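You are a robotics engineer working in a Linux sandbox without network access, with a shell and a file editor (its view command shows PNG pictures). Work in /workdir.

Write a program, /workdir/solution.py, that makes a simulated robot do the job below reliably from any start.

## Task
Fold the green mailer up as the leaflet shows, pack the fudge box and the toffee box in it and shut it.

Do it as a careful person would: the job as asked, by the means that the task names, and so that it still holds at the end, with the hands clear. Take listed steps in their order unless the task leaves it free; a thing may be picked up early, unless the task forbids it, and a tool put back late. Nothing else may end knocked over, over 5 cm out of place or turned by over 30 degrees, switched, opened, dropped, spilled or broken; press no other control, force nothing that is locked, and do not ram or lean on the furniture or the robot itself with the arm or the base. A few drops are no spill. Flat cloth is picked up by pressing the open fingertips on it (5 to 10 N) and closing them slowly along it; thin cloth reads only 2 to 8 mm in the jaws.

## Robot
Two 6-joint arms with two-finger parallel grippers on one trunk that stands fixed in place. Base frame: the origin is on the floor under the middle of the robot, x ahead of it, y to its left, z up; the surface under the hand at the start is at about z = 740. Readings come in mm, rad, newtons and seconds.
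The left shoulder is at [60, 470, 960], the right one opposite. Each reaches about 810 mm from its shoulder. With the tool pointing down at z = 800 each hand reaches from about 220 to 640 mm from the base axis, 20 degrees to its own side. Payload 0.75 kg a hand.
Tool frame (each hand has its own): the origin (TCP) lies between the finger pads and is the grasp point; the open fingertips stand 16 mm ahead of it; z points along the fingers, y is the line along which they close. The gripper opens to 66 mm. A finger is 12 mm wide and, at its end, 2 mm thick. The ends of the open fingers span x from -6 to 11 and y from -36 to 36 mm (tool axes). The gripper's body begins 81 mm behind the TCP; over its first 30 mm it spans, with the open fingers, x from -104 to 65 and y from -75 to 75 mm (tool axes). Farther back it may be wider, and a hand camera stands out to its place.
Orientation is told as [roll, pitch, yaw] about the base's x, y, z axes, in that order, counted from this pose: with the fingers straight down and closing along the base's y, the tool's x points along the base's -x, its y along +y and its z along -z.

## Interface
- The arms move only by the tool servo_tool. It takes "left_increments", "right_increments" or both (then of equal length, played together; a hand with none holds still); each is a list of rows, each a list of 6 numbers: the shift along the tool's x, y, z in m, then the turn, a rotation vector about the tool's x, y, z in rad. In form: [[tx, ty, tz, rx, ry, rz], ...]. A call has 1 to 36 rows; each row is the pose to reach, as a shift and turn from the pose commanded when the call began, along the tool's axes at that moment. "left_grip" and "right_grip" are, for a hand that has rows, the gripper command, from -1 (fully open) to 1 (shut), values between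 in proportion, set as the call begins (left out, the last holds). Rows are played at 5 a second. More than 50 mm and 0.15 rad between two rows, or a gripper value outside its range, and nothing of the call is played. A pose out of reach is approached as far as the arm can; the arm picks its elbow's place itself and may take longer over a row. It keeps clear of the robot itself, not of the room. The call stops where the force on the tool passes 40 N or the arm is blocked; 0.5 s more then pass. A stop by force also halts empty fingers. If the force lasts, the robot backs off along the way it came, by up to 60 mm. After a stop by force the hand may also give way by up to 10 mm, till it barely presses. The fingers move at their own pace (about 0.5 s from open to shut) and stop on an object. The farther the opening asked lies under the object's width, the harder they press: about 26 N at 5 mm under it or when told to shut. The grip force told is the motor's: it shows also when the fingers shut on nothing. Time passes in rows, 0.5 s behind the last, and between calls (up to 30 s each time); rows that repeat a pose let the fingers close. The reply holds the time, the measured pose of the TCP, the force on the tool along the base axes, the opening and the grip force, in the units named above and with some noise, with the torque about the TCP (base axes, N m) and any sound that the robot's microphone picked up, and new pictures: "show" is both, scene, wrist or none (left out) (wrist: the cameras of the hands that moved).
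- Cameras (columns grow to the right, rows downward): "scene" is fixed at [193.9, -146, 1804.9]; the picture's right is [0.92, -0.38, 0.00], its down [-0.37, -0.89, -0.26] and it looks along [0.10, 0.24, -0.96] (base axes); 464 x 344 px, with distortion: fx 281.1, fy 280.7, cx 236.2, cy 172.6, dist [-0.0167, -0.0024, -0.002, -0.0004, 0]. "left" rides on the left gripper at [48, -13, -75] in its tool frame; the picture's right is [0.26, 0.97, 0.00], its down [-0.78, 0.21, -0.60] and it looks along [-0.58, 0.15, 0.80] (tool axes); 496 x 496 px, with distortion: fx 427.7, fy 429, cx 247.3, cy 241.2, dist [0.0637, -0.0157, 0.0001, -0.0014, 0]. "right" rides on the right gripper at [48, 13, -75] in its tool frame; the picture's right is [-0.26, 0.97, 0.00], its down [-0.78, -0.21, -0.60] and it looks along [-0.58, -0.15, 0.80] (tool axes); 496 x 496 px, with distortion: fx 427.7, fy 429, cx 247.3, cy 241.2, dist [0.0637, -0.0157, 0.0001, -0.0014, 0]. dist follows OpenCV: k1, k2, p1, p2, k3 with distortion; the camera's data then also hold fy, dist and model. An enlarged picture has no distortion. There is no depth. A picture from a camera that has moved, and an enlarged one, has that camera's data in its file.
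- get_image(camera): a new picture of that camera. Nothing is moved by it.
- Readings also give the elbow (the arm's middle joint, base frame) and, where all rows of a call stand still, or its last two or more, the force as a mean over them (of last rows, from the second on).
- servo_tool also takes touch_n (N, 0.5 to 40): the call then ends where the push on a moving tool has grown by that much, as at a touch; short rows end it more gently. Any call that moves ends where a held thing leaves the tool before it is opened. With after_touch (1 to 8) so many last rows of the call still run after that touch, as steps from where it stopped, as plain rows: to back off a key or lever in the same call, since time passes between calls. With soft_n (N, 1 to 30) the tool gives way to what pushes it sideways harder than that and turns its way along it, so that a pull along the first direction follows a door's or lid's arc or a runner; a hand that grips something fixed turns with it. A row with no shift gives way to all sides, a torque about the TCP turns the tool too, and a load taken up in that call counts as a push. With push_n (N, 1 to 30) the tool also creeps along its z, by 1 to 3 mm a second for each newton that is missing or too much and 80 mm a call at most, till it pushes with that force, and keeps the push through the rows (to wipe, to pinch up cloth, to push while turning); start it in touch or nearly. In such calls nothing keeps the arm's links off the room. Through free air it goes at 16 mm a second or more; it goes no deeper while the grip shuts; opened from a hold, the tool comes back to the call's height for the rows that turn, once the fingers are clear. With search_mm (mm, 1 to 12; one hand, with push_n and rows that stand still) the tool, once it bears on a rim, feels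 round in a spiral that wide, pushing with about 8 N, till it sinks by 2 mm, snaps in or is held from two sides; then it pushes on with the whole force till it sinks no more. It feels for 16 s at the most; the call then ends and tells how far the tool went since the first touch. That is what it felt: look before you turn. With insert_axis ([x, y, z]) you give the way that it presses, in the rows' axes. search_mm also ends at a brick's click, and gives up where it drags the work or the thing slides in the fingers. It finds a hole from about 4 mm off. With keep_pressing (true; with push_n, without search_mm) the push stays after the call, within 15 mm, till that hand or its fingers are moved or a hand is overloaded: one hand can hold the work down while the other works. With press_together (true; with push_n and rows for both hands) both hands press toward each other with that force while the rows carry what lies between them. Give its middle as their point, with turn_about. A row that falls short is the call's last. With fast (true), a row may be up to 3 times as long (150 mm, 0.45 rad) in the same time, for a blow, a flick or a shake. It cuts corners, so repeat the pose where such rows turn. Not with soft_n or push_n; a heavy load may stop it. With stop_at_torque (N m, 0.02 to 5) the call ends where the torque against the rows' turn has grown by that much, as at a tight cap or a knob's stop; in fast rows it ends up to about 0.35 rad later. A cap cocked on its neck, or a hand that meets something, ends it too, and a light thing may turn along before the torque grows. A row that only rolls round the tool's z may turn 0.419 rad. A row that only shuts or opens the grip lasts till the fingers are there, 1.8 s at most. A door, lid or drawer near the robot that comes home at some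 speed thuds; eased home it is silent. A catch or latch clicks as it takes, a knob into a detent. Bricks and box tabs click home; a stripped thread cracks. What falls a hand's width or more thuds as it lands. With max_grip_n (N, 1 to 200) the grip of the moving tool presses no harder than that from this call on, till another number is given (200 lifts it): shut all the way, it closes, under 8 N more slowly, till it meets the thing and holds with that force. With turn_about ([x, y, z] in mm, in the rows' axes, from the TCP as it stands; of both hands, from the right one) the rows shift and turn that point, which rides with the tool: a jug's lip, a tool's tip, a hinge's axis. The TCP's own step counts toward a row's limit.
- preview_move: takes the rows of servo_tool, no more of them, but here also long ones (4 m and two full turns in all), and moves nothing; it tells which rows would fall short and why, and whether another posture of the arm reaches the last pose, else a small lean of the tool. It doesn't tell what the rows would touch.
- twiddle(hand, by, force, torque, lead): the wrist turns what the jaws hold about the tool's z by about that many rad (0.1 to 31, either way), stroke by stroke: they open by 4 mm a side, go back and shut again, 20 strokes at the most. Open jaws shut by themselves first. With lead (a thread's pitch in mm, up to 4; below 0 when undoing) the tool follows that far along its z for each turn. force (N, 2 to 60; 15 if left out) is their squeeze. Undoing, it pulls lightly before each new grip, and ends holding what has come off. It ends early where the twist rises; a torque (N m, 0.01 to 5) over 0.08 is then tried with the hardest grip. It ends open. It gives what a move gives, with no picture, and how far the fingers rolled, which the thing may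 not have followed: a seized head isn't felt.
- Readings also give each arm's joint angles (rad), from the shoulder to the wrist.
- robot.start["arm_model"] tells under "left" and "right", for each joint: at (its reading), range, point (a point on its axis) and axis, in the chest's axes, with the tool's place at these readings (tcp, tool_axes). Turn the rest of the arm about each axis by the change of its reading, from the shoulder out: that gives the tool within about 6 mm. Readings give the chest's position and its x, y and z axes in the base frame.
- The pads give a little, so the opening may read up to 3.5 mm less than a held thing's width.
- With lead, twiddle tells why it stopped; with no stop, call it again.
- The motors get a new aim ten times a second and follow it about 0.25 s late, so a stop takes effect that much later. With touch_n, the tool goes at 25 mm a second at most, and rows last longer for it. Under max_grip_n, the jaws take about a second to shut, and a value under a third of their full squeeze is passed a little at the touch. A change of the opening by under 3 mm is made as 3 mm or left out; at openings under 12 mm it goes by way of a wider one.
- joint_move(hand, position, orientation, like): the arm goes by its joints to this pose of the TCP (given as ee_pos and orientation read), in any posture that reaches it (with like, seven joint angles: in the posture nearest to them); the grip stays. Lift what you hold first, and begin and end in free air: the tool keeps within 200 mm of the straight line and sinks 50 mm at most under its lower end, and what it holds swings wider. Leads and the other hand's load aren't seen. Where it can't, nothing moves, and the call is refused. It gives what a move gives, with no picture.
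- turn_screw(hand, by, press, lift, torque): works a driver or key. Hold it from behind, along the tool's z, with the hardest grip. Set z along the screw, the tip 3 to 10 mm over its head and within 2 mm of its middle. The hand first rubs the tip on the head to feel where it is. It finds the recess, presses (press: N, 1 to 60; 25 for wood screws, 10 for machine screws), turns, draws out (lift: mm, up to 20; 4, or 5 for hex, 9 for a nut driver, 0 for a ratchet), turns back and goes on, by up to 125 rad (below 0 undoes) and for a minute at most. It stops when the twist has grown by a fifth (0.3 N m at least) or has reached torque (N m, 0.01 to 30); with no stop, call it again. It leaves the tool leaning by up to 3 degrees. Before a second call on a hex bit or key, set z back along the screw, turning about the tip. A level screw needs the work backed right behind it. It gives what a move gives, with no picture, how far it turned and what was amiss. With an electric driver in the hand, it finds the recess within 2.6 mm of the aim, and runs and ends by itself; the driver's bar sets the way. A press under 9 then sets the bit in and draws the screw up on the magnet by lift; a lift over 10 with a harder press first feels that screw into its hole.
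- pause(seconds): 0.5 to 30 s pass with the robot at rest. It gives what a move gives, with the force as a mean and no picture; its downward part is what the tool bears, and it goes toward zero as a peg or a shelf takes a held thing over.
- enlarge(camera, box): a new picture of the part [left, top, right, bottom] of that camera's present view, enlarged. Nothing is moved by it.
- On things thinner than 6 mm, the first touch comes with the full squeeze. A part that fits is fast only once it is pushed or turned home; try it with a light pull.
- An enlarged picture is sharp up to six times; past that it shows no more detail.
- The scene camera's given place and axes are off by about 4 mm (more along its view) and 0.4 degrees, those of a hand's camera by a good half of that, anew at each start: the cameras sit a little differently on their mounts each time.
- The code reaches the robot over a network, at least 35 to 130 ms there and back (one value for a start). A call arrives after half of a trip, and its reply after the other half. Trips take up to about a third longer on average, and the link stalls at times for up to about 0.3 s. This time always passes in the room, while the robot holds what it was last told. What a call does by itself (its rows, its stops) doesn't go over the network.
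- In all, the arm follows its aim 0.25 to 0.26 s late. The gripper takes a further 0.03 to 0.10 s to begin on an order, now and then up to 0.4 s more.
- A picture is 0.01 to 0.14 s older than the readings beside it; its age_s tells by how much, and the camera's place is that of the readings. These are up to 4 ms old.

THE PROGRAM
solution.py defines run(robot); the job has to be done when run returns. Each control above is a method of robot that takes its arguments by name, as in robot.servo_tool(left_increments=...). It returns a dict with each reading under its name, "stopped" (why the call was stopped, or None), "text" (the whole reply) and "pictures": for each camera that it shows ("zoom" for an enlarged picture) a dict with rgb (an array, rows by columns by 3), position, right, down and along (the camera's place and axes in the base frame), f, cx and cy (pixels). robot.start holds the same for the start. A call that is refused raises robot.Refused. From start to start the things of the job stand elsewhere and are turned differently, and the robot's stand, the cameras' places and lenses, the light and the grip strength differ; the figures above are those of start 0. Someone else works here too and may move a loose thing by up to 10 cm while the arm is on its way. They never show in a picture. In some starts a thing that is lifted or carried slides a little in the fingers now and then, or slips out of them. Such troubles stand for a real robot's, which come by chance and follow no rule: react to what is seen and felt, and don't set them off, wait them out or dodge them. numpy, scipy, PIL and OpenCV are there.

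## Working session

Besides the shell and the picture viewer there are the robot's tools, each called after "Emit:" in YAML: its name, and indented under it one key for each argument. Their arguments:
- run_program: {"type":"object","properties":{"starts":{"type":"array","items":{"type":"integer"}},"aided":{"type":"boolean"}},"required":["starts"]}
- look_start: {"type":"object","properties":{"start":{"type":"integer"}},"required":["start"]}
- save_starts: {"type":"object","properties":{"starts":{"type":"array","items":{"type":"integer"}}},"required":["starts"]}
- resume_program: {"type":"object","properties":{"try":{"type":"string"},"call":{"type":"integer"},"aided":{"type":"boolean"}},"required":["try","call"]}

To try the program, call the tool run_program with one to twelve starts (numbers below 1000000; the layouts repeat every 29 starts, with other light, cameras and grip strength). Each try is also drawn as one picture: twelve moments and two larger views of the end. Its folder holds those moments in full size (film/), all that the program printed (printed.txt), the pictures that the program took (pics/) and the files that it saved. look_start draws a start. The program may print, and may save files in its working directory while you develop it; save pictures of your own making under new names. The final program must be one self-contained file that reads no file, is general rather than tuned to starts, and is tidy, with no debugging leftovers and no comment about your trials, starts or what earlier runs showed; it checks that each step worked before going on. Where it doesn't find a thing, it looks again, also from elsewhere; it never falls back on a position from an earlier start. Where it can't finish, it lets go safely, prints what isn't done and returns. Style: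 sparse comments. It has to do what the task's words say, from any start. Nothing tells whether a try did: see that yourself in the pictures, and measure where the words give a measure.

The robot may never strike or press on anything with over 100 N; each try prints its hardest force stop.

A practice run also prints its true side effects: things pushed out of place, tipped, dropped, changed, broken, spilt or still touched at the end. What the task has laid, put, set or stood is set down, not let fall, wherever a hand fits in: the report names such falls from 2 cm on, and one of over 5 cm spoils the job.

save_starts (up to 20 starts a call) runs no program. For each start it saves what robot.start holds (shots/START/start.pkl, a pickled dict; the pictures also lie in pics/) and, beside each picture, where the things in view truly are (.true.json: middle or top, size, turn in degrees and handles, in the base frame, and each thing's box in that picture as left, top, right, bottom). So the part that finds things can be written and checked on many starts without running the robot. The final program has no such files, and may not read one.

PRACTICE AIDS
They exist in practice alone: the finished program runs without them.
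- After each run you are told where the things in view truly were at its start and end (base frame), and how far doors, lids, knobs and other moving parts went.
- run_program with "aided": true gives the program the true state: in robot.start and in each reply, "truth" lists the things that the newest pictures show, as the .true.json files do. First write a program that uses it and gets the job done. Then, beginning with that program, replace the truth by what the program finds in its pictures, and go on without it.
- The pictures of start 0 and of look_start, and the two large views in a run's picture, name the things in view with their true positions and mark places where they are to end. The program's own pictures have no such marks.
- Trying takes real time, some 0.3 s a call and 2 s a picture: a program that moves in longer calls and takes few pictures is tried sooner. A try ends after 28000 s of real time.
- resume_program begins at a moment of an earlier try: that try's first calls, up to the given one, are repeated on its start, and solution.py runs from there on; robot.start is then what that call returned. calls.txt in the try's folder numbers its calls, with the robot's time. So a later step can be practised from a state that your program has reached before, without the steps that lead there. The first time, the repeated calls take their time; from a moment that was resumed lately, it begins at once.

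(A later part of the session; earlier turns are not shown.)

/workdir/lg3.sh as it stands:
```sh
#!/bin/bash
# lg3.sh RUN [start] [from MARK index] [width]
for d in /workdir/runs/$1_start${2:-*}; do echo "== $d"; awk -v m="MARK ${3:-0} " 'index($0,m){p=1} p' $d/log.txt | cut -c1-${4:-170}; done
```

Emit:
run_program:
  starts: [0,2,15,18]
  aided: true

```text
start 0: the program ran to its end; ended at 385 s after 273 calls; force stops 0; side effects: none; picture: runs/067_start0/film.png
truly, at the start (base frame, mm): green mailer middle [302.0, 195.0, 741.0], turned -84.0 degrees; fudge box middle [382.0, 495.0, 751.0], turned 18.0 degrees; green mailer inside top [306.0, 196.0, 743.0], turned -84.0 degrees; toffee box middle [359.0, -255.0, 750.0], turned -170.0 degrees; green mailer left inner wall middle [280.0, 412.0, 741.0], turned to 0.0 degrees (shut 90.0, open 0.0); green mailer right wall top middle [320.0, 15.0, 741.0], turned to 0.0 degrees (shut 90.0, open 0.0); green mailer right inner wall middle [324.0, -22.0, 741.0], turned to 0.0 degrees (shut 90.0, open 0.0); green mailer left wall top middle [284.0, 375.0, 741.0], turned to 0.0 degrees (shut 90.0, open 0.0); green mailer right outer wall middle [317.0, 53.0, 741.0], turned to 0.0 degrees (shut 90.0, open 0.0); green mailer left back ear middle [388.0, 340.0, 741.0], turned to 0.0 degrees (shut 90.0, open 0.0); green mailer right back ear middle [415.0, 71.0, 741.0], turned to 0.0 degrees (shut 90.0, open 0.0); green mailer left outer wall middle [288.0, 338.0, 741.0], turned to 0.0 degrees (shut 90.0, open 0.0); green mailer right front ear middle [217.0, 51.0, 741.0], turned to -0.0 degrees (shut 90.0, open 0.0); green mailer left lid wing middle [491.0, 338.0, 741.0], turned to 0.0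 degrees (shut 90.0, open 0.0); green mailer right lid wing middle [515.0, 93.0, 741.0], turned to 0.0 degrees (shut 90.0, open 0.0); green mailer left front ear middle [190.0, 320.0, 741.0], turned to -0.0 degrees (shut 90.0, open 0.0)
truly, at the end (base frame, mm): green mailer middle [370.0, -5.0, 741.0], turned -92.0 degrees; fudge box middle [382.0, 495.0, 751.0], turned 18.0 degrees; green mailer inside top [374.0, -5.0, 743.0], turned -92.0 degrees; toffee box middle [384.0, -449.0, 750.0], turned 179.0 degrees; green mailer right lid wing middle [443.0, -130.0, 876.0], turned to 0.1 degrees (shut 90.0, open 0.0); green mailer right inner wall middle [362.0, -223.0, 742.0], turned to 0.0 degrees (shut 90.0, open 0.0); green mailer right wall top middle [363.0, -185.0, 742.0], turned to 0.3 degrees (shut 90.0, open 0.0); green mailer right back ear middle [442.0, -142.0, 774.0], turned to -13.2 degrees (shut 90.0, open 0.0); green mailer right outer wall middle [365.0, -147.0, 742.0], turned to 0.3 degrees (shut 90.0, open 0.0); green mailer left lid wing middle [453.0, 115.0, 876.0], turned to -1.0 degrees (shut 90.0, open 0.0); green mailer left inner wall middle [379.0, 213.0, 742.0], turned to 0.0 degrees (shut 90.0, open 0.0); green mailer right front ear middle [267.0, -136.0, 750.0], turned to 0.1 degrees (shut 90.0, open 0.0); green mailer left wall top middle [377.0, 176.0, 742.0], turned to 0.4 degrees (shut 90.0, open 0.0); green mailer left front ear middle [277.0, 134.0, 750.0], turned to 0.8 degrees (shut 90.0, open 0.0); green mailer left outer wall middle [376.0, 138.0, 742.0], turned to 0.3 degrees (shut 90.0, open 0.0); green mailer left back ear middle [453.0, 127.0, 774.0], turned to -13.2 degrees (shut 90.0, open 0.0)
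truly, parts that move: green mailer left inner wall turns from 90 (shut) to 0 (open) degrees: 0 at the start, 0 to 0 on the way, 0 at the end; green mailer right wall top turns from 90 (shut) to 0 (open) degrees: 0 at the start, 0 to 0.3 on the way, 0.3 at the end; green mailer right inner wall turns from 90 (shut) to 0 (open) degrees: 0 at the start, 0 to 0 on the way, 0 at the end; green mailer left wall top turns from 90 (shut) to 0 (open) degrees: 0 at the start, 0 to 0.5 on the way, 0.4 at the end; green mailer right outer wall turns from 90 (shut) to 0 (open) degrees: 0 at the start, 0 to 3.3 on the way, 0.3 at the end; green mailer left back ear turns from 90 (shut) to 0 (open) degrees: 0 at the start, -27.9 to 0 on the way, -13.2 at the end; green mailer right back ear turns from 90 (shut) to 0 (open) degrees: 0 at the start, -13.2 to 0.1 on the way, -13.2 at the end; green mailer left outer wall turns from 90 (shut) to 0 (open) degrees: 0 at the start, 0 to 1 on the way, 0.3 at the end
gave up at the front wall

start 2: the program ran to its end; ended at 612 s after 466 calls; force stops 0; side effects: none; picture: runs/067_start2/film.png
truly, at the start (base frame, mm): green mailer middle [235.0, 51.0, 741.0], turned -83.0 degrees; fudge box middle [277.0, 442.0, 751.0], turned 49.0 degrees; green mailer inside top [239.0, 51.0, 743.0], turned -83.0 degrees; toffee box middle [271.0, -287.0, 750.0], turned 92.0 degrees; green mailer right back ear middle [351.0, -71.0, 741.0], turned to 0.0 degrees (shut 90.0, open 0.0); green mailer left lid wing middle [420.0, 198.0, 741.0], turned to 0.0 degrees (shut 90.0, open 0.0); green mailer right lid wing middle [450.0, -46.0, 741.0], turned to 0.0 degrees (shut 90.0, open 0.0); green mailer back wall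 middle [336.0, 63.0, 741.0], turned to -0.0 degrees (shut 90.0, open 0.0); green mailer right outer wall middle [253.0, -91.0, 741.0], turned to 0.0 degrees (shut 90.0, open 0.0); green mailer right wall top middle [257.0, -129.0, 741.0], turned to 0.0 degrees (shut 90.0, open 0.0); green mailer lid middle [434.0, 76.0, 741.0], turned to 0.0 degrees (shut 90.0, open 0.0); green mailer right inner wall middle [262.0, -166.0, 741.0], turned to 0.0 degrees (shut 90.0, open 0.0); green mailer left back ear middle [318.0, 197.0, 741.0], turned to 0.0 degrees (shut 90.0, open 0.0); green mailer tuck flap middle [529.0, 87.0, 741.0], turned to -0.0 degrees (shut 90.0, open 0.0); green mailer right front ear middle [153.0, -95.0, 741.0], turned to -0.0 degrees (shut 90.0, open 0.0); mailer leaflet middle [751.0, 162.0, 873.0], turned -101.0 degrees
truly, at the end (base frame, mm): green mailer middle [373.0, 9.0, 741.0], turned -95.0 degrees; fudge box middle [382.0, 452.0, 751.0], turned 0.0 degrees; toffee box middle [384.0, -446.0, 750.0], turned 0.0 degrees; green mailer right inner wall middle [362.0, -122.0, 829.0], turned to 16.6 degrees (shut 90.0, open 0.0); green mailer right wall top middle [360.0, -142.0, 798.0], turned to 57.8 degrees (shut 90.0, open 0.0); green mailer right lid wing middle [439.0, -120.0, 876.0], turned to 0.1 degrees (shut 90.0, open 0.0); green mailer left inner wall middle [392.0, 227.0, 742.0], turned to -0.0 degrees (shut 90.0, open 0.0); green mailer left lid wing middle [459.0, 125.0, 876.0], turned to 1.0 degrees (shut 90.0, open 0.0); green mailer left wall top middle [389.0, 189.0, 742.0], turned to 0.4 degrees (shut 90.0, open 0.0); green mailer left front ear middle [344.0, 119.0, 777.0], turned to 87.1 degrees (shut 90.0, open 0.0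); green mailer right outer wall middle [362.0, -121.0, 768.0], turned to 49.9 degrees (shut 90.0, open 0.0); green mailer left outer wall middle [386.0, 152.0, 742.0], turned to 0.2 degrees (shut 90.0, open 0.0); green mailer left back ear middle [422.0, 115.0, 777.0], turned to 82.1 degrees (shut 90.0, open 0.0); green mailer right front ear middle [325.0, -93.0, 777.0], turned to 88.4 degrees (shut 90.0, open 0.0); green mailer lid middle [449.0, 3.0, 875.0], turned to -0.3 degrees (shut 90.0, open 0.0); green mailer front wall middle [305.0, 15.0, 776.0], turned to 85.8 degrees (shut 90.0, open 0.0)
truly, parts that move: green mailer right back ear turns from 90 (shut) to 0 (open) degrees: 0 at the start, -13.4 to 143.7 on the way, 85.3 at the end; green mailer left lid wing turns from 90 (shut) to 0 (open) degrees: 0 at the start, -9.7 to 63.2 on the way, 1 at the end; green mailer right lid wing turns from 90 (shut) to 0 (open) degrees: 0 at the start, 0 to 0.1 on the way, 0.1 at the end; green mailer back wall turns from 90 (shut) to 0 (open) degrees: -0 at the start, -0 to 116.3 on the way, 86 at the end; green mailer right outer wall turns from 90 (shut) to 0 (open) degrees: 0 at the start, 0 to 90.4 on the way, 49.9 at the end; green mailer right wall top turns from 90 (shut) to 0 (open) degrees: 0 at the start, 0 to 99.2 on the way, 57.8 at the end; green mailer lid turns from 90 (shut) to 0 (open) degrees: 0 at the start, -3.1 to 14.8 on the way, -0.3 at the end; green mailer right inner wall turns from 90 (shut) to 0 (open) degrees: 0 at the start, 0 to 38.4 on the way, 16.6 at the end
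gave up at the right side wall

start 15: the program ran to its end; ended at 565 s after 407 calls; force stops 0; side effects: none; picture: runs/067_start15/film.png
truly, at the start (base frame, mm): green mailer middle [296.0, -104.0, 741.0], turned -68.0 degrees; fudge box middle [388.0, 326.0, 751.0], turned -117.0 degrees; green mailer inside top [300.0, -102.0, 743.0], turned -68.0 degrees; toffee box middle [436.0, -494.0, 750.0], turned 154.0 degrees; green mailer left outer wall middle [244.0, 29.0, 741.0], turned to 0.0 degrees (shut 90.0, open 0.0); green mailer left back ear middle [340.0, 58.0, 741.0], turned to 0.0 degrees (shut 90.0, open 0.0); green mailer left wall top middle [230.0, 64.0, 741.0], turned to 0.0 degrees (shut 90.0, open 0.0); green mailer right inner wall middle [376.0, -307.0, 741.0], turned to 0.0 degrees (shut 90.0, open 0.0); green mailer left inner wall middle [216.0, 99.0, 741.0], turned to 0.0 degrees (shut 90.0, open 0.0); green mailer right wall top middle [363.0, -272.0, 741.0], turned to 0.0 degrees (shut 90.0, open 0.0); green mailer right outer wall middle [349.0, -237.0, 741.0], turned to 0.0 degrees (shut 90.0, open 0.0); green mailer back wall middle [391.0, -67.0, 741.0], turned to -0.0 degrees (shut 90.0, open 0.0); green mailer left front ear middle [154.0, -15.0, 741.0], turned to -0.0 degrees (shut 90.0, open 0.0); green mailer left lid wing middle [439.0, 85.0, 741.0], turned to 0.0 degrees (shut 90.0, open 0.0); green mailer right back ear middle [439.0, -193.0, 741.0], turned to 0.0 degrees (shut 90.0, open 0.0); green mailer right front ear middle [253.0, -266.0, 741.0], turned to -0.0 degrees (shut 90.0, open 0.0)
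truly, at the end (base frame, mm): green mailer middle [378.0, 19.0, 741.0], turned -95.0 degrees; fudge box middle [390.0, 446.0, 751.0], turned -180.0 degrees; green mailer inside top [382.0, 18.0, 743.0], turned -95.0 degrees; toffee box middle [436.0, -494.0, 750.0], turned 154.0 degrees; green mailer left lid wing middle [462.0, 135.0, 876.0], turned to 1.1 degrees (shut 90.0, open 0.0); green mailer left inner wall middle [397.0, 236.0, 742.0], turned to 0.0 degrees (shut 90.0, open 0.0); green mailer right inner wall middle [359.0, -199.0, 743.0], turned to -0.4 degrees (shut 90.0, open 0.0); green mailer right lid wing middle [441.0, -110.0, 876.0], turned to 0.1 degrees (shut 90.0, open 0.0); green mailer left wall top middle [393.0, 199.0, 742.0], turned to 0.3 degrees (shut 90.0, open 0.0); green mailer left front ear middle [348.0, 128.0, 777.0], turned to 88.0 degrees (shut 90.0, open 0.0); green mailer right wall top middle [363.0, -161.0, 742.0], turned to 2.6 degrees (shut 90.0, open 0.0); green mailer left outer wall middle [390.0, 161.0, 742.0], turned to 0.0 degrees (shut 90.0, open 0.0); green mailer left back ear middle [426.0, 122.0, 777.0], turned to 85.2 degrees (shut 90.0, open 0.0); green mailer right outer wall middle [366.0, -124.0, 742.0], turned to 0.1 degrees (shut 90.0, open 0.0); green mailer right back ear middle [407.0, -90.0, 777.0], turned to 87.9 degrees (shut 90.0, open 0.0); green mailer right front ear middle [330.0, -84.0, 777.0], turned to 87.3 degrees (shut 90.0, open 0.0)
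truly, parts that move: green mailer left outer wall turns from 90 (shut) to 0 (open) degrees: 0 at the start, -0.3 to 2.3 on the way, 0 at the end; green mailer left back ear turns from 90 (shut) to 0 (open) degrees: 0 at the start, -26.2 to 143.7 on the way, 85.2 at the end; green mailer left wall top turns from 90 (shut) to 0 (open) degrees: 0 at the start, 0 to 0.3 on the way, 0.3 at the end; green mailer right inner wall turns from 90 (shut) to 0 (open) degrees: 0 at the start, -0.5 to 14.9 on the way, -0.4 at the end; green mailer left inner wall turns from 90 (shut) to 0 (open) degrees: 0 at the start, 0 to 0 on the way, 0 at the end; green mailer right wall top turns from 90 (shut) to 0 (open) degrees: 0 at the start, 0 to 17.7 on the way, 2.6 at the end; green mailer right outer wall turns from 90 (shut) to 0 (open) degrees: 0 at the start, 0 to 3.9 on the way, 0.1 at the end; green mailer back wall turns from 90 (shut) to 0 (open) degrees: -0 at the start, -0 to 114 on the way, 86.3 at the end
gave up at the right side wall

start 18: the program ran to its end; ended at 277 s after 240 calls; force stops 0; side effects: none; picture: runs/067_start18/film.png
truly, at the start (base frame, mm): green mailer middle [344.0, -173.0, 741.0], turned -119.0 degrees; fudge box middle [378.0, 340.0, 751.0], turned -25.0 degrees; green mailer inside top [347.0, -175.0, 743.0], turned -119.0 degrees; toffee box middle [402.0, -476.0, 750.0], turned 59.0 degrees; green mailer right back ear middle [365.0, -340.0, 741.0], turned to 0.0 degrees (shut 90.0, open 0.0); green mailer right wall top middle [255.0, -331.0, 741.0], turned to 0.0 degrees (shut 90.0, open 0.0); green mailer right lid wing middle [459.0, -379.0, 741.0], turned to 0.0 degrees (shut 90.0, open 0.0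); green mailer right outer wall middle [274.0, -298.0, 741.0], turned to 0.0 degrees (shut 90.0, open 0.0); green mailer right inner wall middle [237.0, -363.0, 741.0], turned to 0.0 degrees (shut 90.0, open 0.0); green mailer back wall middle [432.0, -223.0, 741.0], turned to -0.0 degrees (shut 90.0, open 0.0); green mailer left front ear middle [323.0, -7.0, 741.0], turned to -0.0 degrees (shut 90.0, open 0.0); green mailer lid middle [519.0, -271.0, 741.0], turned to 0.0 degrees (shut 90.0, open 0.0); green mailer right front ear middle [191.0, -242.0, 741.0], turned to -0.0 degrees (shut 90.0, open 0.0); green mailer front wall middle [256.0, -124.0, 741.0], turned to 0.0 degrees (shut 90.0, open 0.0); green mailer left outer wall middle [414.0, -48.0, 741.0], turned to 0.0 degrees (shut 90.0, open 0.0); green mailer left wall top middle [432.0, -15.0, 741.0], turned to 0.0 degrees (shut 90.0, open 0.0)
truly, at the end (base frame, mm): green mailer middle [283.0, -1.0, 742.0], turned -92.0 degrees; fudge box middle [384.0, 449.0, 751.0], turned 1.0 degrees; green mailer inside top [287.0, -1.0, 743.0], turned -92.0 degrees; toffee box middle [402.0, -476.0, 750.0], turned 59.0 degrees; green mailer left inner wall middle [291.0, 217.0, 742.0], turned to 0.0 degrees (shut 90.0, open 0.0); green mailer left wall top middle [289.0, 180.0, 742.0], turned to 0.4 degrees (shut 90.0, open 0.0); green mailer right inner wall middle [276.0, -219.0, 742.0], turned to 0.0 degrees (shut 90.0, open 0.0); green mailer right wall top middle [277.0, -182.0, 742.0], turned to 0.5 degrees (shut 90.0, open 0.0); green mailer left back ear middle [388.0, 131.0, 742.0], turned to 0.0 degrees (shut 90.0, open 0.0); green mailer left outer wall middle [288.0, 142.0, 742.0], turned to 0.0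 degrees (shut 90.0, open 0.0); green mailer right back ear middle [378.0, -139.0, 742.0], turned to 0.0 degrees (shut 90.0, open 0.0); green mailer right outer wall middle [278.0, -144.0, 741.0], turned to -0.0 degrees (shut 90.0, open 0.0); green mailer right lid wing middle [481.0, -131.0, 742.0], turned to 0.0 degrees (shut 90.0, open 0.0); green mailer left lid wing middle [489.0, 115.0, 742.0], turned to 0.0 degrees (shut 90.0, open 0.0); green mailer left front ear middle [188.0, 137.0, 742.0], turned to 0.0 degrees (shut 90.0, open 0.0); green mailer right front ear middle [179.0, -132.0, 742.0], turned to 0.0 degrees (shut 90.0, open 0.0)
truly, parts that move: green mailer right back ear turns from 90 (shut) to 0 (open) degrees: 0 at the start, -0.1 to 0 on the way, 0 at the end; green mailer right wall top turns from 90 (shut) to 0 (open) degrees: 0 at the start, 0 to 0.5 on the way, 0.5 at the end; green mailer right lid wing turns from 90 (shut) to 0 (open) degrees: 0 at the start, 0 to 0 on the way, 0 at the end; green mailer right outer wall turns from 90 (shut) to 0 (open) degrees: 0 at the start, -0.1 to 0 on the way, -0 at the end; green mailer right inner wall turns from 90 (shut) to 0 (open) degrees: 0 at the start, 0 to 0 on the way, 0 at the end; green mailer back wall turns from 90 (shut) to 0 (open) degrees: -0 at the start, -0 to 0.1 on the way, -0 at the end; green mailer left front ear turns from 90 (shut) to 0 (open) degrees: -0 at the start, -0 to -0 on the way, 0 at the end; green mailer lid turns from 90 (shut) to 0 (open) degrees: 0 at the start, 0 to 0 on the way, -0 at the end
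gave up at laying out the work
```

```bash
cd /workdir; cut -c1-60 runs/067_start18/log.txt | uniq -f1 | head -40; ./lg3.sh 067 0 1 230 | uniq -f1
```

```text
#0 MARK 0 laying out the work t 0 Fmax [0, 0]
#4    (344,-173,-29.3) F0 B0 l0 t- |e0,- s0,0,- w- |e0,0 s0,
#13    (344,-173,-29.3) F- B0 l0 t0 |e0,0 s0,0,0 w0 |e-,0 s0
#13 cal [0.1, 0.1, -0.2] [1.3, 0.1, -0.1, -1.6, -1.9, -2.3] 
#15    toffee [402.0, -476.0, 750.0] 59.0 0 fresh [198.7, -2
#17    fudge [378.0, 340.0, 751.0] -25.0 0 fresh [-221.6, 46
#36    (344,-173,-29.3) F0 B0 l0 t- |e-,0 s0,-,- w0 |e0,0 s0
#41    (344,-173,-29.3) F0 B0 l0 t- |e0,0 s0,-,- w- |e0,0 s0
#51    (330,-157,-31.6) F0 B0 l0 t- |e-,0 s0,-,- w0 |e0,0 s0
#56    (330,-157,-31.6) F0 B0 l0 t- |e0,0 s0,-,- w- |e0,0 s0
#66    (317,-140,-33.8) F0 B0 l0 t0 |e-,0 s-,-,- w0 |e0,0 s0
#71    (317,-140,-33.8) F0 B0 l0 t- |e0,0 s0,-,- w- |e0,0 s0
#81    (307,-116,-36.0) F- B0 l0 t0 |e0,0 s-,-,0 w0 |e-,0 s0
#86    (307,-116,-35.9) F0 B0 l0 t- |e-,0 s0,-,- w0 |e0,0 s0
#96    (303,-95,-37.9) F- B0 l0 t0 |e0,- s-,0,0 w0 |e-,0 s0,
#101    (303,-95,-37.9) F0 B0 l0 t- |e0,0 s0,-,- w- |e0,0 s0
#111    (301,-70,-39.7) F- B0 l0 t0 |e0,- s0,0,0 w- |e-,0 s0
#111 SETBACK laying out the work | the mailer does not slide
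#114    (301,-70,-39.7) F- B0 l0 t0 |e0,- s0,0,0 w- |e-,0 s0
#140    (301,-70,-39.7) F0 B0 l0 t0 |e0,0 s0,0,0 w0 |e-,0 s-
#140 cal [-0.0, 0.1, -0.7] [1.3, 0.1, -0.0, -1.6, -1.8, -2.6
#142    toffee [402.0, -476.0, 750.0] 59.0 0 fresh [337.2, -
#144    fudge [384.0, 449.0, 751.0] 1.0 0 fresh [-267.1, 452
#148    (301,-70,-39.7) F- B0 l0 t0 |e0,- s0,0,0 w- |e-,0 s0
#153    (301,-70,-39.8) F0 B0 l0 t- |e0,0 s0,-,0 w- |e-,0 s0
#163    (299,-17,-43.3) F- B0 l0 t0 |e0,- s0,0,0 w- |e-,0 s0
#168    (299,-17,-43.3) F- B0 l- t- |e0,0 s0,0,0 w0 |e-,0 s0
#178    (290,-3,-11.5) F- B0 l- t- |e0,0 s0,0,0 w0 |e-,0 s0,
#183    (290,-3,-11.5) F- B- l- t- |e0,0 s0,0,0 w0 |e0,0 s0,
#193    (277,1,-5.8) F- B- l- t- |e0,0 s0,0,0 w0 |e0,0 s0,0,
#208    (275,2,-4.5) F- B- l- t- |e0,0 s0,0,0 w0 |e0,0 s0,0,
#223    (283,-1,-1.9) F- B- l- t- |e0,0 s0,0,0 w0 |e0,0 s0,0
#223 SETBACK laying out the work | the mailer does not slide
#226    (283,-1,-1.9) F- B- l- t- |e0,0 s0,0,0 w0 |e0,0 s0,0
== /workdir/runs/067_start0
#100 MARK 1 the back wall t 115 Fmax [30.0, 19.0]
#104    (295,6,0.8) F- B0 l0 t0 |e-,0 s0,0,0 w0 |e-,0 s0,0,- w0
#120    (294,6,0.2) F- B0 l0 t0 |e-,0 s0,0,0 w0 |e-,0 s0,0,- w0
#120 SETBACK the back wall | the wing stays flat [([212.7, 141.0, 66.6], [12.0, -9.0, -3.0], 65.8), ([205.1, -57.0, 5.2], [3.0, 0.0, 17.0], 0.0)]
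#123    (294,6,0.2) F- B0 l0 t0 |e-,0 s0,0,0 w0 |e-,0 s0,0,- w0
#137    (294,6,0.3) F- B- l- t- |e0,0 s0,0,0 w0 |e0,0 s0,0,0 w0
#141    (294,6,0.2) F- B0 l0 t0 |e-,0 s0,0,0 w0 |e-,0 s0,0,- w0
#157    (295,6,-0.3) F- B0 l0 t0 |e-,0 s0,0,0 w30 |e-,0 s0,0,- w0
#163    (295,6,-0.1) F0 B0 l0 t0 |e-,0 s0,-,- w30 |e0,0 s0,0,0 w-
#176    (292,8,1.1) F2 B53 l10 t0 |e-,0 s0,-,- w1 |e0,0 s0,0,0 w-
#180    (396,-1,0.1) F1 B54 l9 t0 |e-,0 s0,-,- w1 |e0,0 s0,0,0 w-
#189    (387,0,-3.2) F- B- l2 t0 |e-,-13 s1,0,0 w3 |e0,- s0,0,0 w0
#193    (387,0,-3.3) F1 B94 l2 t0 |e-,-13 s1,0,0 w3 |e0,- s0,-,- w0
#206    (373,-2,-2.1) F- B- l4 t- |e-,-13 s1,0,0 w-1 |e0,-13 s0,0,0 w0
#206 MARK 2 the front wall t 289 Fmax [20.0, 21.0]
#211    (373,-2,-2.1) F14 B84 l4 t0 |e1,- s1,-,- w- |e0,-13 s0,0,0 w0
#215 >> left hand out of reach, approached as far as the arm can: row 4 (row 4: the arm would meet the robot's body; short by 13.0 mm and 0.017 rad)
#216 >> left hand out of reach, approached as far as the arm can: row 2 (row 2: the arm would meet the robot's body; short by 5.0 mm and 0.0 rad)
#221    (372,-3,-2.1) F14 B84 l4 t- |e1,-13 s0,-,- w- |e0,-13 s0,0,0 w0
#221 SETBACK the front wall | the front wall stays flat [([-118.5, 34.4, 101.7], [4.0, -9.0, -3.0], 65.5), ([-15.1, -51.4, 2.9], [5.0, 6.0, 13.0], 0.0)]
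#224    (372,-3,-2.1) F14 B84 l4 t- |e1,-13 s0,-,- w- |e0,-13 s0,0,0 w0
#239    (371,-4,-2.1) F- B- l- t- |e1,-13 s0,0,0 w-1 |e0,-13 s0,0,0 w0
#245    (371,-4,-2.1) F14 B84 l4 t0 |e1,- s0,-,- w- |e0,-13 s0,0,0 w0
#249 >> left hand out of reach, approached as far as the arm can: row 3 (row 3: the arm would meet the robot's body; short by 8.0 mm and 0.0 rad)
#255    (371,-4,-2.1) F14 B84 l4 t- |e1,-13 s0,-,- w- |e0,-13 s0,0,0 w0
#255 SETBACK the front wall | the front wall stays flat [([-124.7, 38.1, 116.2], [4.0, -9.0, -3.0], 65.5), ([-15.3, -52.3, 2.9], [5.0, 6.0, 14.0], 0.0)]
#258    (371,-4,-2.1) F14 B84 l4 t- |e1,-13 s0,-,- w- |e0,-13 s0,0,0 w0
#273    (370,-5,-2.4) F- B- l- t- |e1,-13 s0,0,0 w-1 |e0,-13 s0,0,0 w0
```

```bash
cd /workdir && grep -h "MARK\|SETBACK\|>>" runs/067_start2/log.txt | cut -c1-200; grep -B1 "MARK" runs/067_start2/log.txt | grep "(" | cut -c1-120; grep " 8 " runs/067_start2/trace.txt | grep -v "let_go\|lift_off\|stand_aside\|reach" | head -48 | sed -E 's/ \|e[^|]*\|e/ |e/; s/<side_wall:[0-9]+//' | cut -c1-175
```

```text
#0 MARK 0 laying out the work t 0 Fmax [0, 0]
#91 MARK 1 the back wall t 113 Fmax [24.0, 19.0]
#158 MARK 2 the front wall t 232 Fmax [18.0, 21.0]
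#191 MARK 3 the left back ear t 292 Fmax [12.0, 20.0]
#209 MARK 4 the left front ear t 334 Fmax [15.0, 18.0]
#220 MARK 5 the right back ear t 364 Fmax [11.0, 17.0]
#240 MARK 6 the right front ear t 411 Fmax [22.0, 12.0]
#251 MARK 7 setting the back wall upright t 441 Fmax [19.0, 12.0]
#261 MARK 8 the right side wall t 455 Fmax [19.0, 13.0]
#297 SETBACK the right side wall | a side flap stays flat [([-2.6, 47.0, 1.8], [1.0, -2.0, 18.0], 0.0), ([-10.0, -235.9, 58.7], [7.0, 6.0, -3.0], 65.9)]
#427 >> stopped in row 3 (right hand): the held thing left the tool; the commanded pose is now the measured one
#429 SETBACK the right side wall | stopped in row 3 (right hand): the held thing left the tool; the commanded pose is now the measured one [([-3.9, 47.1, 1.9], [-1.0, 3.0, 5.0], 0.0), ([-26.3, -88.0, 
#158    (376,3,-4.5) F- B- l0 t0 |e-,-13 s0,0,0 w1 |e-,-13 s0,0,0 w0
#190    (377,2,-4.8) F85 B86 l0 t- |e-7,- s0,-,- w1 |e-7,-13 s0,0,0 w0
#209    (377,1,-4.8) F85 B78 l- t- |e-7,82 s0,0,0 w1 |e-7,-13 s0,0,- w-
#220    (374,3,-5.1) F83 B78 l0 t- |e87,82 s0,0,- w1 |e-7,-13 s0,0,- w-
#240    (374,4,-5.1) F83 B76 l- t- |e87,82 s0,0,- w- |e-7,85 s0,0,0 w0
#251    (374,4,-5.0) F83 B76 l- t- |e87,82 s0,0,0 w- |e88,85 s0,0,- w0
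#261    (373,5,-4.9) F83 B88 l0 t- |e87,82 s0,0,- w- |e88,85 s0,0,- w0
#272 8 press_down:2<hold:12 l [-3,48,8] F[-6,7,2] g0.0 (375,5,-5.0) F83 B88 l0 t- |e88,- s-,-,0 w0
#275 8 press_down:3<hold:12 l [-3,46,2] F[-6,8,4] g0.0 (375,4,-4.8) F83 B88 l0 t- |e88,- s-,-,0 w0
#278 8 press_down:4<hold:12 l [-3,47,2] F[1,-2,15] g0.0 (375,5,-4.8) F83 B88 l0 t- |e88,- s-,-,0 w0
#282 8 take_up:8<curl_side:16 l [-3,47,2] F[0,-2,16] g0.0 r [-11,-222,11] F[-5,-4,4] g65.9 (375,5,-5.0) F83 B88 l0 t- |e88,85 s0,0,0 w-
#285 8 take_up:9<curl_side:16 l [-2,47,2] F[0,-3,18] g0.0 r [-10,-216,5] F[-9,-15,12] g65.9 (375,5,-4.9) F83 B88 l0 t- |e88,85 s0,0,0 w-
#288 8 take_up:12<curl_side:16 l [-2,47,2] F[0,-1,19] g0.0 r [-9,-201,23] F[0,1,-6] g65.9 (375,5,-4.9) F83 B88 l- t- |e88,85 s0,0,0 w0
#291 8 take_up:13<curl_side:16 l [-2,47,2] F[1,-2,19] g0.0 r [-13,-189,54] F[-1,-2,-5] g65.9 (375,5,-4.9) F83 B88 l- t- |e88,85 s0,0,0 w0
#294 8 take_up:14<curl_side:16 l [-2,47,2] F[1,-2,18] g0.0 r [-9,-236,59] F[7,6,-3] g65.9 (375,5,-4.9) F83 B88 l0 t- |e88,85 s0,0,0 w-
#342 8 press_down:2<hold:12 l [-5,47,9] F[-5,8,3] g0.0 (375,6,-5.0) F83 B88 l0 t- |e88,- s-,-,0 w0
#345 8 press_down:3<hold:12 l [-4,46,2] F[-6,8,4] g0.0 (375,6,-4.8) F83 B88 l0 t- |e88,- s-,-,0 w0
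#348 8 press_down:4<hold:12 l [-4,47,2] F[3,-9,16] g0.0 (375,6,-5.0) F83 B88 l0 t- |e88,- s-,-,0 w0
#352 8 take_up:8<curl_side:16 l [-4,47,2] F[4,-9,16] g0.0 r [-12,-222,11] F[-5,-6,3] g65.9 (375,6,-4.9) F83 B88 l0 t- |e88,85 s0,0,0 w-
#355 8 take_up:9<curl_side:16 l [-4,47,2] F[5,-9,19] g0.0 r [-11,-217,2] F[-8,-13,7] g65.9 (375,6,-4.8) F83 B88 l0 t- |e88,85 s0,0,0 w-
#358 8 take_up:12<curl_side:16 l [-3,51,2] F[3,-5,23] g0.0 r [-10,-213,13] F[0,-10,-6] g65.9 (376,9,-4.6) F83 B87 l0 t- |e88,85 s3,2,1 w-
#361 8 take_up:13<curl_side:16 l [-3,51,2] F[4,-5,21] g0.0 r [-11,-196,52] F[1,-8,-4] g65.9 (376,10,-4.6) F83 B87 l- t- |e88,85 s1,25,16 w0
#364 8 take_up:14<curl_side:16 l [-3,51,2] F[3,-5,21] g0.0 r [-10,-237,60] F[7,5,-3] g65.9 (376,10,-4.6) F83 B87 l0 t- |e88,85 s0,7,1 w-
#370 8 curl_side:20 l [-4,47,2] F[2,-5,21] g0.0 r [-40,-238,38] F[-4,-2,6] g65.9 (376,10,-4.6) F83 B87 l0 t- |e88,85 s0,7,1 w-
#373 8 curl_side:21 l [-4,47,2] F[2,-5,20] g0.0 r [-39,-217,29] F[-5,-4,4] g65.9 (376,10,-4.6) F83 B87 l0 t- |e88,85 s1,8,2 w-
#376 8 curl_side:22 l [-4,47,2] F[2,-5,19] g0.0 r [-39,-197,58] F[-6,-6,4] g65.9 (376,10,-4.6) F83 B87 l0 t- |e88,85 s9,14,7 w0
#379 8 curl_side:23 l [-4,47,2] F[2,-5,19] g0.0 r [-38,-206,47] F[3,3,2] g33.2 (376,10,-4.6) F83 B87 l0 t- |e88,85 s10,14,7 w-
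#382 8 curl_side:24 l [-5,45,2] F[1,-5,19] g0.0 r [-39,-211,47] F[6,15,-1] g2.1 (374,8,-5.1) F83 B87 l0 t- |e88,85 s17,12,6 w-
#385 8 curl_side:28 l [-6,44,2] F[0,-6,18] g0.0 r [-42,-199,61] F[-1,-2,-4] g2.1 (373,7,-5.3) F83 B87 l0 t- |e88,85 s21,22,13 w0
#388 8 curl_side:28 l [-5,45,2] F[0,-4,20] g0.0 r [-41,-185,71] F[-6,-10,2] g2.1 (373,8,-5.0) F83 B87 l0 t- |e88,85 s25,37,14 w0
#391 8 curl_side:28 l [-5,45,2] F[0,-4,20] g0.0 r [-40,-166,74] F[-6,-13,3] g2.1 (374,8,-4.9) F83 B87 l0 t- |e88,85 s26,59,13 w0
#394 8 curl_side:28 l [-5,45,2] F[0,-5,20] g0.0 r [-40,-144,68] F[-8,-17,3] g2.1 (374,8,-4.8) F83 B87 l0 t- |e88,85 s28,90,10 w0
#397 8 curl_side:30 l [-5,45,2] F[-1,-3,22] g0.0 r [-40,-114,99] F[-7,-15,-4] g2.1 (374,8,-4.6) F83 B86 l0 t- |e88,86 s65,53,8 w0
#400 8 curl_side:31 l [-5,45,2] F[-1,-4,19] g0.0 r [-40,-160,89] F[4,12,-6] g2.1 (374,8,-4.6) F83 B86 l0 t- |e88,85 s40,48,6 w0
#403 8 fingers:1<curl_side:32 l [-5,45,2] F[0,-4,18] g0.0 r [-37,-163,90] F[5,8,-3] g33.2 (374,8,-4.6) F83 B86 l0 t- |e88,85 s32,47,4 w0
#406 8 curl_side:33 l [-5,45,2] F[0,-4,19] g0.0 r [-47,-158,142] F[-1,-2,-4] g33.2 (374,8,-4.6) F83 B86 l0 t- |e88,85 s28,44,3 w0
#412 8 side_wall:12 l [-4,47,2] F[0,-4,20] g0.0 r [-29,-223,63] F[2,2,3] g65.9 (374,8,-4.6) F83 B86 l0 t- |e88,85 s28,44,3 w-
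#415 8 side_wall:13 l [-4,47,2] F[0,-4,17] g0.0 r [-28,-126,55] F[-6,-7,7] g65.9 (374,8,-4.8) F83 B86 l0 t- |e91,86 s64,95,10 w0
#417 8 wait:1 l [-4,47,2] F[0,-4,19] g0.0 (374,8,-4.8) F84 B86 l0 t- |e93,86 s65,95,10 w0
#420 8 side_wall:16 l [-4,47,2] F[-1,-4,19] g0.0 r [-27,-77,60] F[-5,-8,4] g65.9 (374,8,-4.8) F85 B86 l0 t- |e99,90 s90,86,16 w0
#423 8 side_wall:20 l [-4,47,2] F[0,-4,19] g0.0 r [-27,-79,51] F[1,4,6] g65.9 (374,8,-4.8) F85 B86 l- t- |e98,90 s90,83,28 w0
#426 8 side_wall:20 l [-4,47,2] F[0,-3,20] g0.0 r [-26,-83,40] F[1,3,5] g56.9 (374,8,-4.8) F86 B86 l0 t- |e91,90 s90,97,27 w0
#429 8 side_wall:20 l [-4,47,2] F[-1,3,5] g0.0 r [-26,-88,31] F[1,2,2] g47.0 (374,8,-4.8) F86 B86 l0 t- |e90,90 s90,99,38 w0
```

```bash
cd /workdir && wc -l src/*.py exp/stub.py && cat src/a_geom.py src/b_arm.py
```

```text
   71 src/a_geom.py
  166 src/b_arm.py
   55 src/c_model.py
  189 src/e_hands.py
  337 src/f_fold.py
  182 src/g_pack.py
   77 exp/stub.py
 1077 total
"""Folds a roll-end mailer, packs two sweets boxes in it and shuts it.

Lengths are in mm and angles in degrees, except for joint angles (rad). The mailer's frame has its
origin under the middle of the base, u (x) toward the lid and v (y) to the left.
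"""
import cv2
import numpy as np
from scipy.ndimage import map_coordinates
from scipy.optimize import least_squares
from scipy.spatial.transform import Rotation

TABLE = 740.0
DOWN = np.diag([-1.0, 1.0, -1.0])
inv = np.linalg.inv
norm = np.linalg.norm


def sin(a):
    return np.sin(np.radians(a))


def cos(a):
    return np.cos(np.radians(a))


def rot(vector):
    return cv2.Rodrigues(np.asarray(vector, float))[0]


def rotvec(R):
    return Rotation.from_matrix(R).as_rotvec()


def rx(a):
    return rot([np.radians(a), 0, 0])


def ry(a):
    return rot([0, np.radians(a), 0])


def rz(a):
    return rot([0, 0, np.radians(a)])


def pose(p, R=np.eye(3)):
    T = np.eye(4)
    T[:3, :3], T[:3, 3] = R, p
    return T


def apply(T, points):
    return np.asarray(points, float) @ T[:3, :3].T + T[:3, 3]


def blend(A, B, s):
    return pose(A[:3, 3] * (1 - s) + B[:3, 3] * s, A[:3, :3] @ rot(rotvec(A[:3, :3].T @ B[:3, :3]) * s))


def wrap(a, period=360):
    return (a + period / 2) % period - period / 2


def yaw_of(T):
    return np.degrees(np.arctan2(T[1, 0], T[0, 0]))


def on_table(x, y, yaw):
    return pose([x, y, TABLE], rz(yaw))


UPPER_ARM, FOREARM, HAND, ELBOW_BEND = 305.9, 300.0, 199.7, 0.196
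STIFFNESS = np.array([137.0, 270.0, 270.0, 100.0, 120.0, 50.0])
TIP = np.array([1.5, 0.0, 16.0])
OPEN = 66.0


def at(p, R, point=TIP):
    """The tool pose that puts a point of the tool at p."""
    return pose(np.asarray(p, float) - R @ point, R)


class Arm:
    """One arm's kinematics, with its calibration and the state of its joints' friction."""

    def __init__(self, name, reply):
        self.name = name
        self.side = 1 if name == "left" else -1
        self.shoulder = np.array([60.0, 470.0 * self.side, 960.0])
        self.offsets = np.zeros(6)
        self.mount = np.eye(4)
        self.trend = np.zeros(6)
        self.grip = -1.0
        self.read(reply)
        self.command = self.reading
        self.goal = self.pose

    def read(self, reply):
        by_joints = self.fk(np.delete(reply[self.name + "_joint angles"], 2))
        told = Rotation.from_euler("xyz", reply[self.name + "_orientation"]).as_matrix() @ DOWN
        self.reading = pose(reply[self.name + "_ee_pos"], blend(by_joints, pose([0, 0, 0], told), 0.4)[:3, :3])
        self.joints = self.ik(self.reading)
        self.gap = reply[self.name + "_finger_gap"]
        self.force = np.array(reply[self.name + "_force"])

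    @property
    def pose(self):
        return self.fk(self.joints + self.offsets)

    def links(self, q):
        waist = rot([0, 0, -self.side * q[0]])
        elbow = self.shoulder + waist @ rot([0, q[1] + ELBOW_BEND, 0]) @ [0, 0, UPPER_ARM]
        fore = waist @ rot([0, q[1] + q[2], 0])
        R = fore @ rot([0, 0, -self.side * q[3]]) @ rot([0, q[4], 0]) @ rot([0, 0, -self.side * q[5]])
        return elbow, elbow + fore[:, 2] * FOREARM, R

    def fk(self, q):
        _, wrist, R = self.links(q)
        return pose(wrist + R[:, 2] * HAND, R)

    def ik(self, T):
        w = T[:3, 3] - T[:3, 2] * HAND - self.shoulder
        waist = np.arctan2(w[1], w[0])
        bend = np.arccos(np.clip((w @ w - UPPER_ARM**2 - FOREARM**2) / (2 * UPPER_ARM * FOREARM), -1, 1))
        lean = np.arctan2(np.hypot(w[0], w[1]), w[2]) - np.arctan2(
            FOREARM * np.sin(bend), UPPER_ARM + FOREARM * np.cos(bend))
        W = (rot([0, 0, waist]) @ rot([0, lean + bend, 0])).T @ T[:3, :3]
        s = -self.side
        return np.array([s * waist, lean - ELBOW_BEND, bend + ELBOW_BEND, s * np.arctan2(W[1, 2], W[0, 2]),
                         np.arccos(np.clip(W[2, 2], -1, 1)), s * np.arctan2(W[2, 1], -W[2, 0])])

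    def lead(self, q):
        """How far the command has to lie ahead of each joint, against sag and friction."""
        elbow, wrist, R = self.links(q)
        outward = rot([0, 0, -self.side * q[0]])[:, 0]
        weighted = 0.9 * elbow + 1.5 * wrist + 0.9 * (wrist + R @ [-10, 0, 75]) - 3.3 * self.shoulder
        load = 9.81e-3 * weighted @ outward
        sag = np.array([0, -0.83 + 0.105 * load, -0.05, 0, 0.1, 0])
        play = np.array([0.16, 0.3 + 0.065 * load, 0.42, 0.2, 0.25, 0.2])
        return np.radians(play * self.trend - sag)

    def command_for(self, target):
        q = self.ik(target) - self.offsets
        change = wrap(np.degrees(q - self.expected))
        self.trend = np.where(np.abs(change) > 0.05, np.sign(change), self.trend)
        self.expected = np.where(np.abs(change) > 0.05, q, self.expected)
        return self.fk(q + self.lead(q))

    def bearing(self, T, force):
        """The goal at which fingertips that are stopped at pose T exert this force."""
        q, tip = self.ik(T), apply(T, TIP)
        torques = np.array([(apply(self.fk(q + d), TIP) - tip) @ force for d in 1e-3 * np.eye(6)])
        return self.fk(q + torques / STIFFNESS)


class Setback(Exception):
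    """Something did not go as planned."""


class Motion:
    """Moves the hands along true poses in the base frame."""

    def __init__(self, robot):
        self.robot = robot
        self.reply = robot.start
        self.clicks = 0
        self.left, self.right = self.arms = Arm("left", robot.start), Arm("right", robot.start)

    def other(self, arm):
        return self.right if arm is self.left else self.left

    def take(self, reply):
        self.reply = reply
        self.clicks += sum(line.count("click") for line in reply["text"].splitlines() if "heard" in line)
        for arm in self.arms:
            arm.read(reply)
        return reply

    def wait(self, seconds):
        self.take(self.robot.pause(seconds=seconds))

    def move(self, paths, step=30, turn=7, rest=0, gap=None, **options):
        """Plays {arm: list of poses} at so many mm and degrees a row, with the fingers set to gap."""
        def parts(starts, ends, mm, degrees):
            return int(np.ceil(max(max(norm(ends[a][:3, 3] - starts[a][:3, 3]) / mm,
                                       np.degrees(norm(rotvec(starts[a][:3, :3].T @ ends[a][:3, :3]))) / degrees, 0.5)
                                   for a in paths) - 1e-6))

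        for arm in paths:
            arm.expected = arm.joints
            if gap is not None:
                arm.grip = 1 - 2 * min(gap, OPEN) / OPEN
        goals, commands, rows = {a: a.goal for a in paths}, {a: a.command for a in paths}, []
        for i in range(max(map(len, paths.values()))):
            ends = {a: p[min(i, len(p) - 1)] for a, p in paths.items()}
            swing = max(np.abs(wrap(np.degrees(a.ik(ends[a]) - a.ik(goals[a])))).max() for a in paths)
            n = max(parts(goals, ends, step, turn), int(np.ceil(swing / 10)))
            for j in range(n):
                new = {a: a.command_for(blend(goals[a], ends[a], (j + 1) / n)) for a in paths}
                m = parts(commands, new, 49, 8.5)
                rows += [{a: blend(commands[a], new[a], (k + 1) / m) for a in paths} for k in range(m)]
                commands = new
            goals = ends
        rows += [commands] * rest
        for first in range(0, len(rows), 36):
            chunk, arguments = rows[first:first + 36], dict(options)
            for arm in paths:
                steps = [inv(arm.command) @ row[arm] for row in chunk]
                arguments[arm.name + "_increments"] = [[*(T[:3, 3] / 1000), *rotvec(T[:3, :3])] for T in steps]
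                arguments[arm.name + "_grip"] = arm.grip
            stopped = self.take(self.robot.servo_tool(**arguments))["stopped"]
            if stopped:
                for arm in self.arms:
                    arm.command, arm.goal = arm.reading, arm.pose
                raise Setback(stopped)
            for arm in paths:
                arm.command, arm.goal = chunk[-1][arm], goals[arm]

    def travel(self, paths, **options):
        """Like move, but evenly in the joints, so that no wrist is wound past its limit."""
        dense = {}
        for arm, path in paths.items():
            q, dense[arm] = arm.ik(arm.goal), []
            for end in map(arm.ik, path):
                n = int(np.max(np.abs(end - q) / [0.07, 0.07, 0.07, 0.13, 0.13, 0.13])) + 1
                dense[arm] += [arm.fk(q + (end - q) * (i + 1) / n) for i in range(n)]
                q = end
        self.move(dense, step=45, turn=8, **options)

    def settle(self, arm):
        """Brings a hand that stands in free air onto its goal."""
        for _ in range(2):
            if norm(apply(arm.pose, TIP) - apply(arm.goal, TIP)) > 2:
                self.move({arm: [arm.goal]}, rest=1)

    def fingers(self, arm, gap, **options):
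        self.move({arm: [arm.goal]}, gap=gap, rest=3, **options)
```

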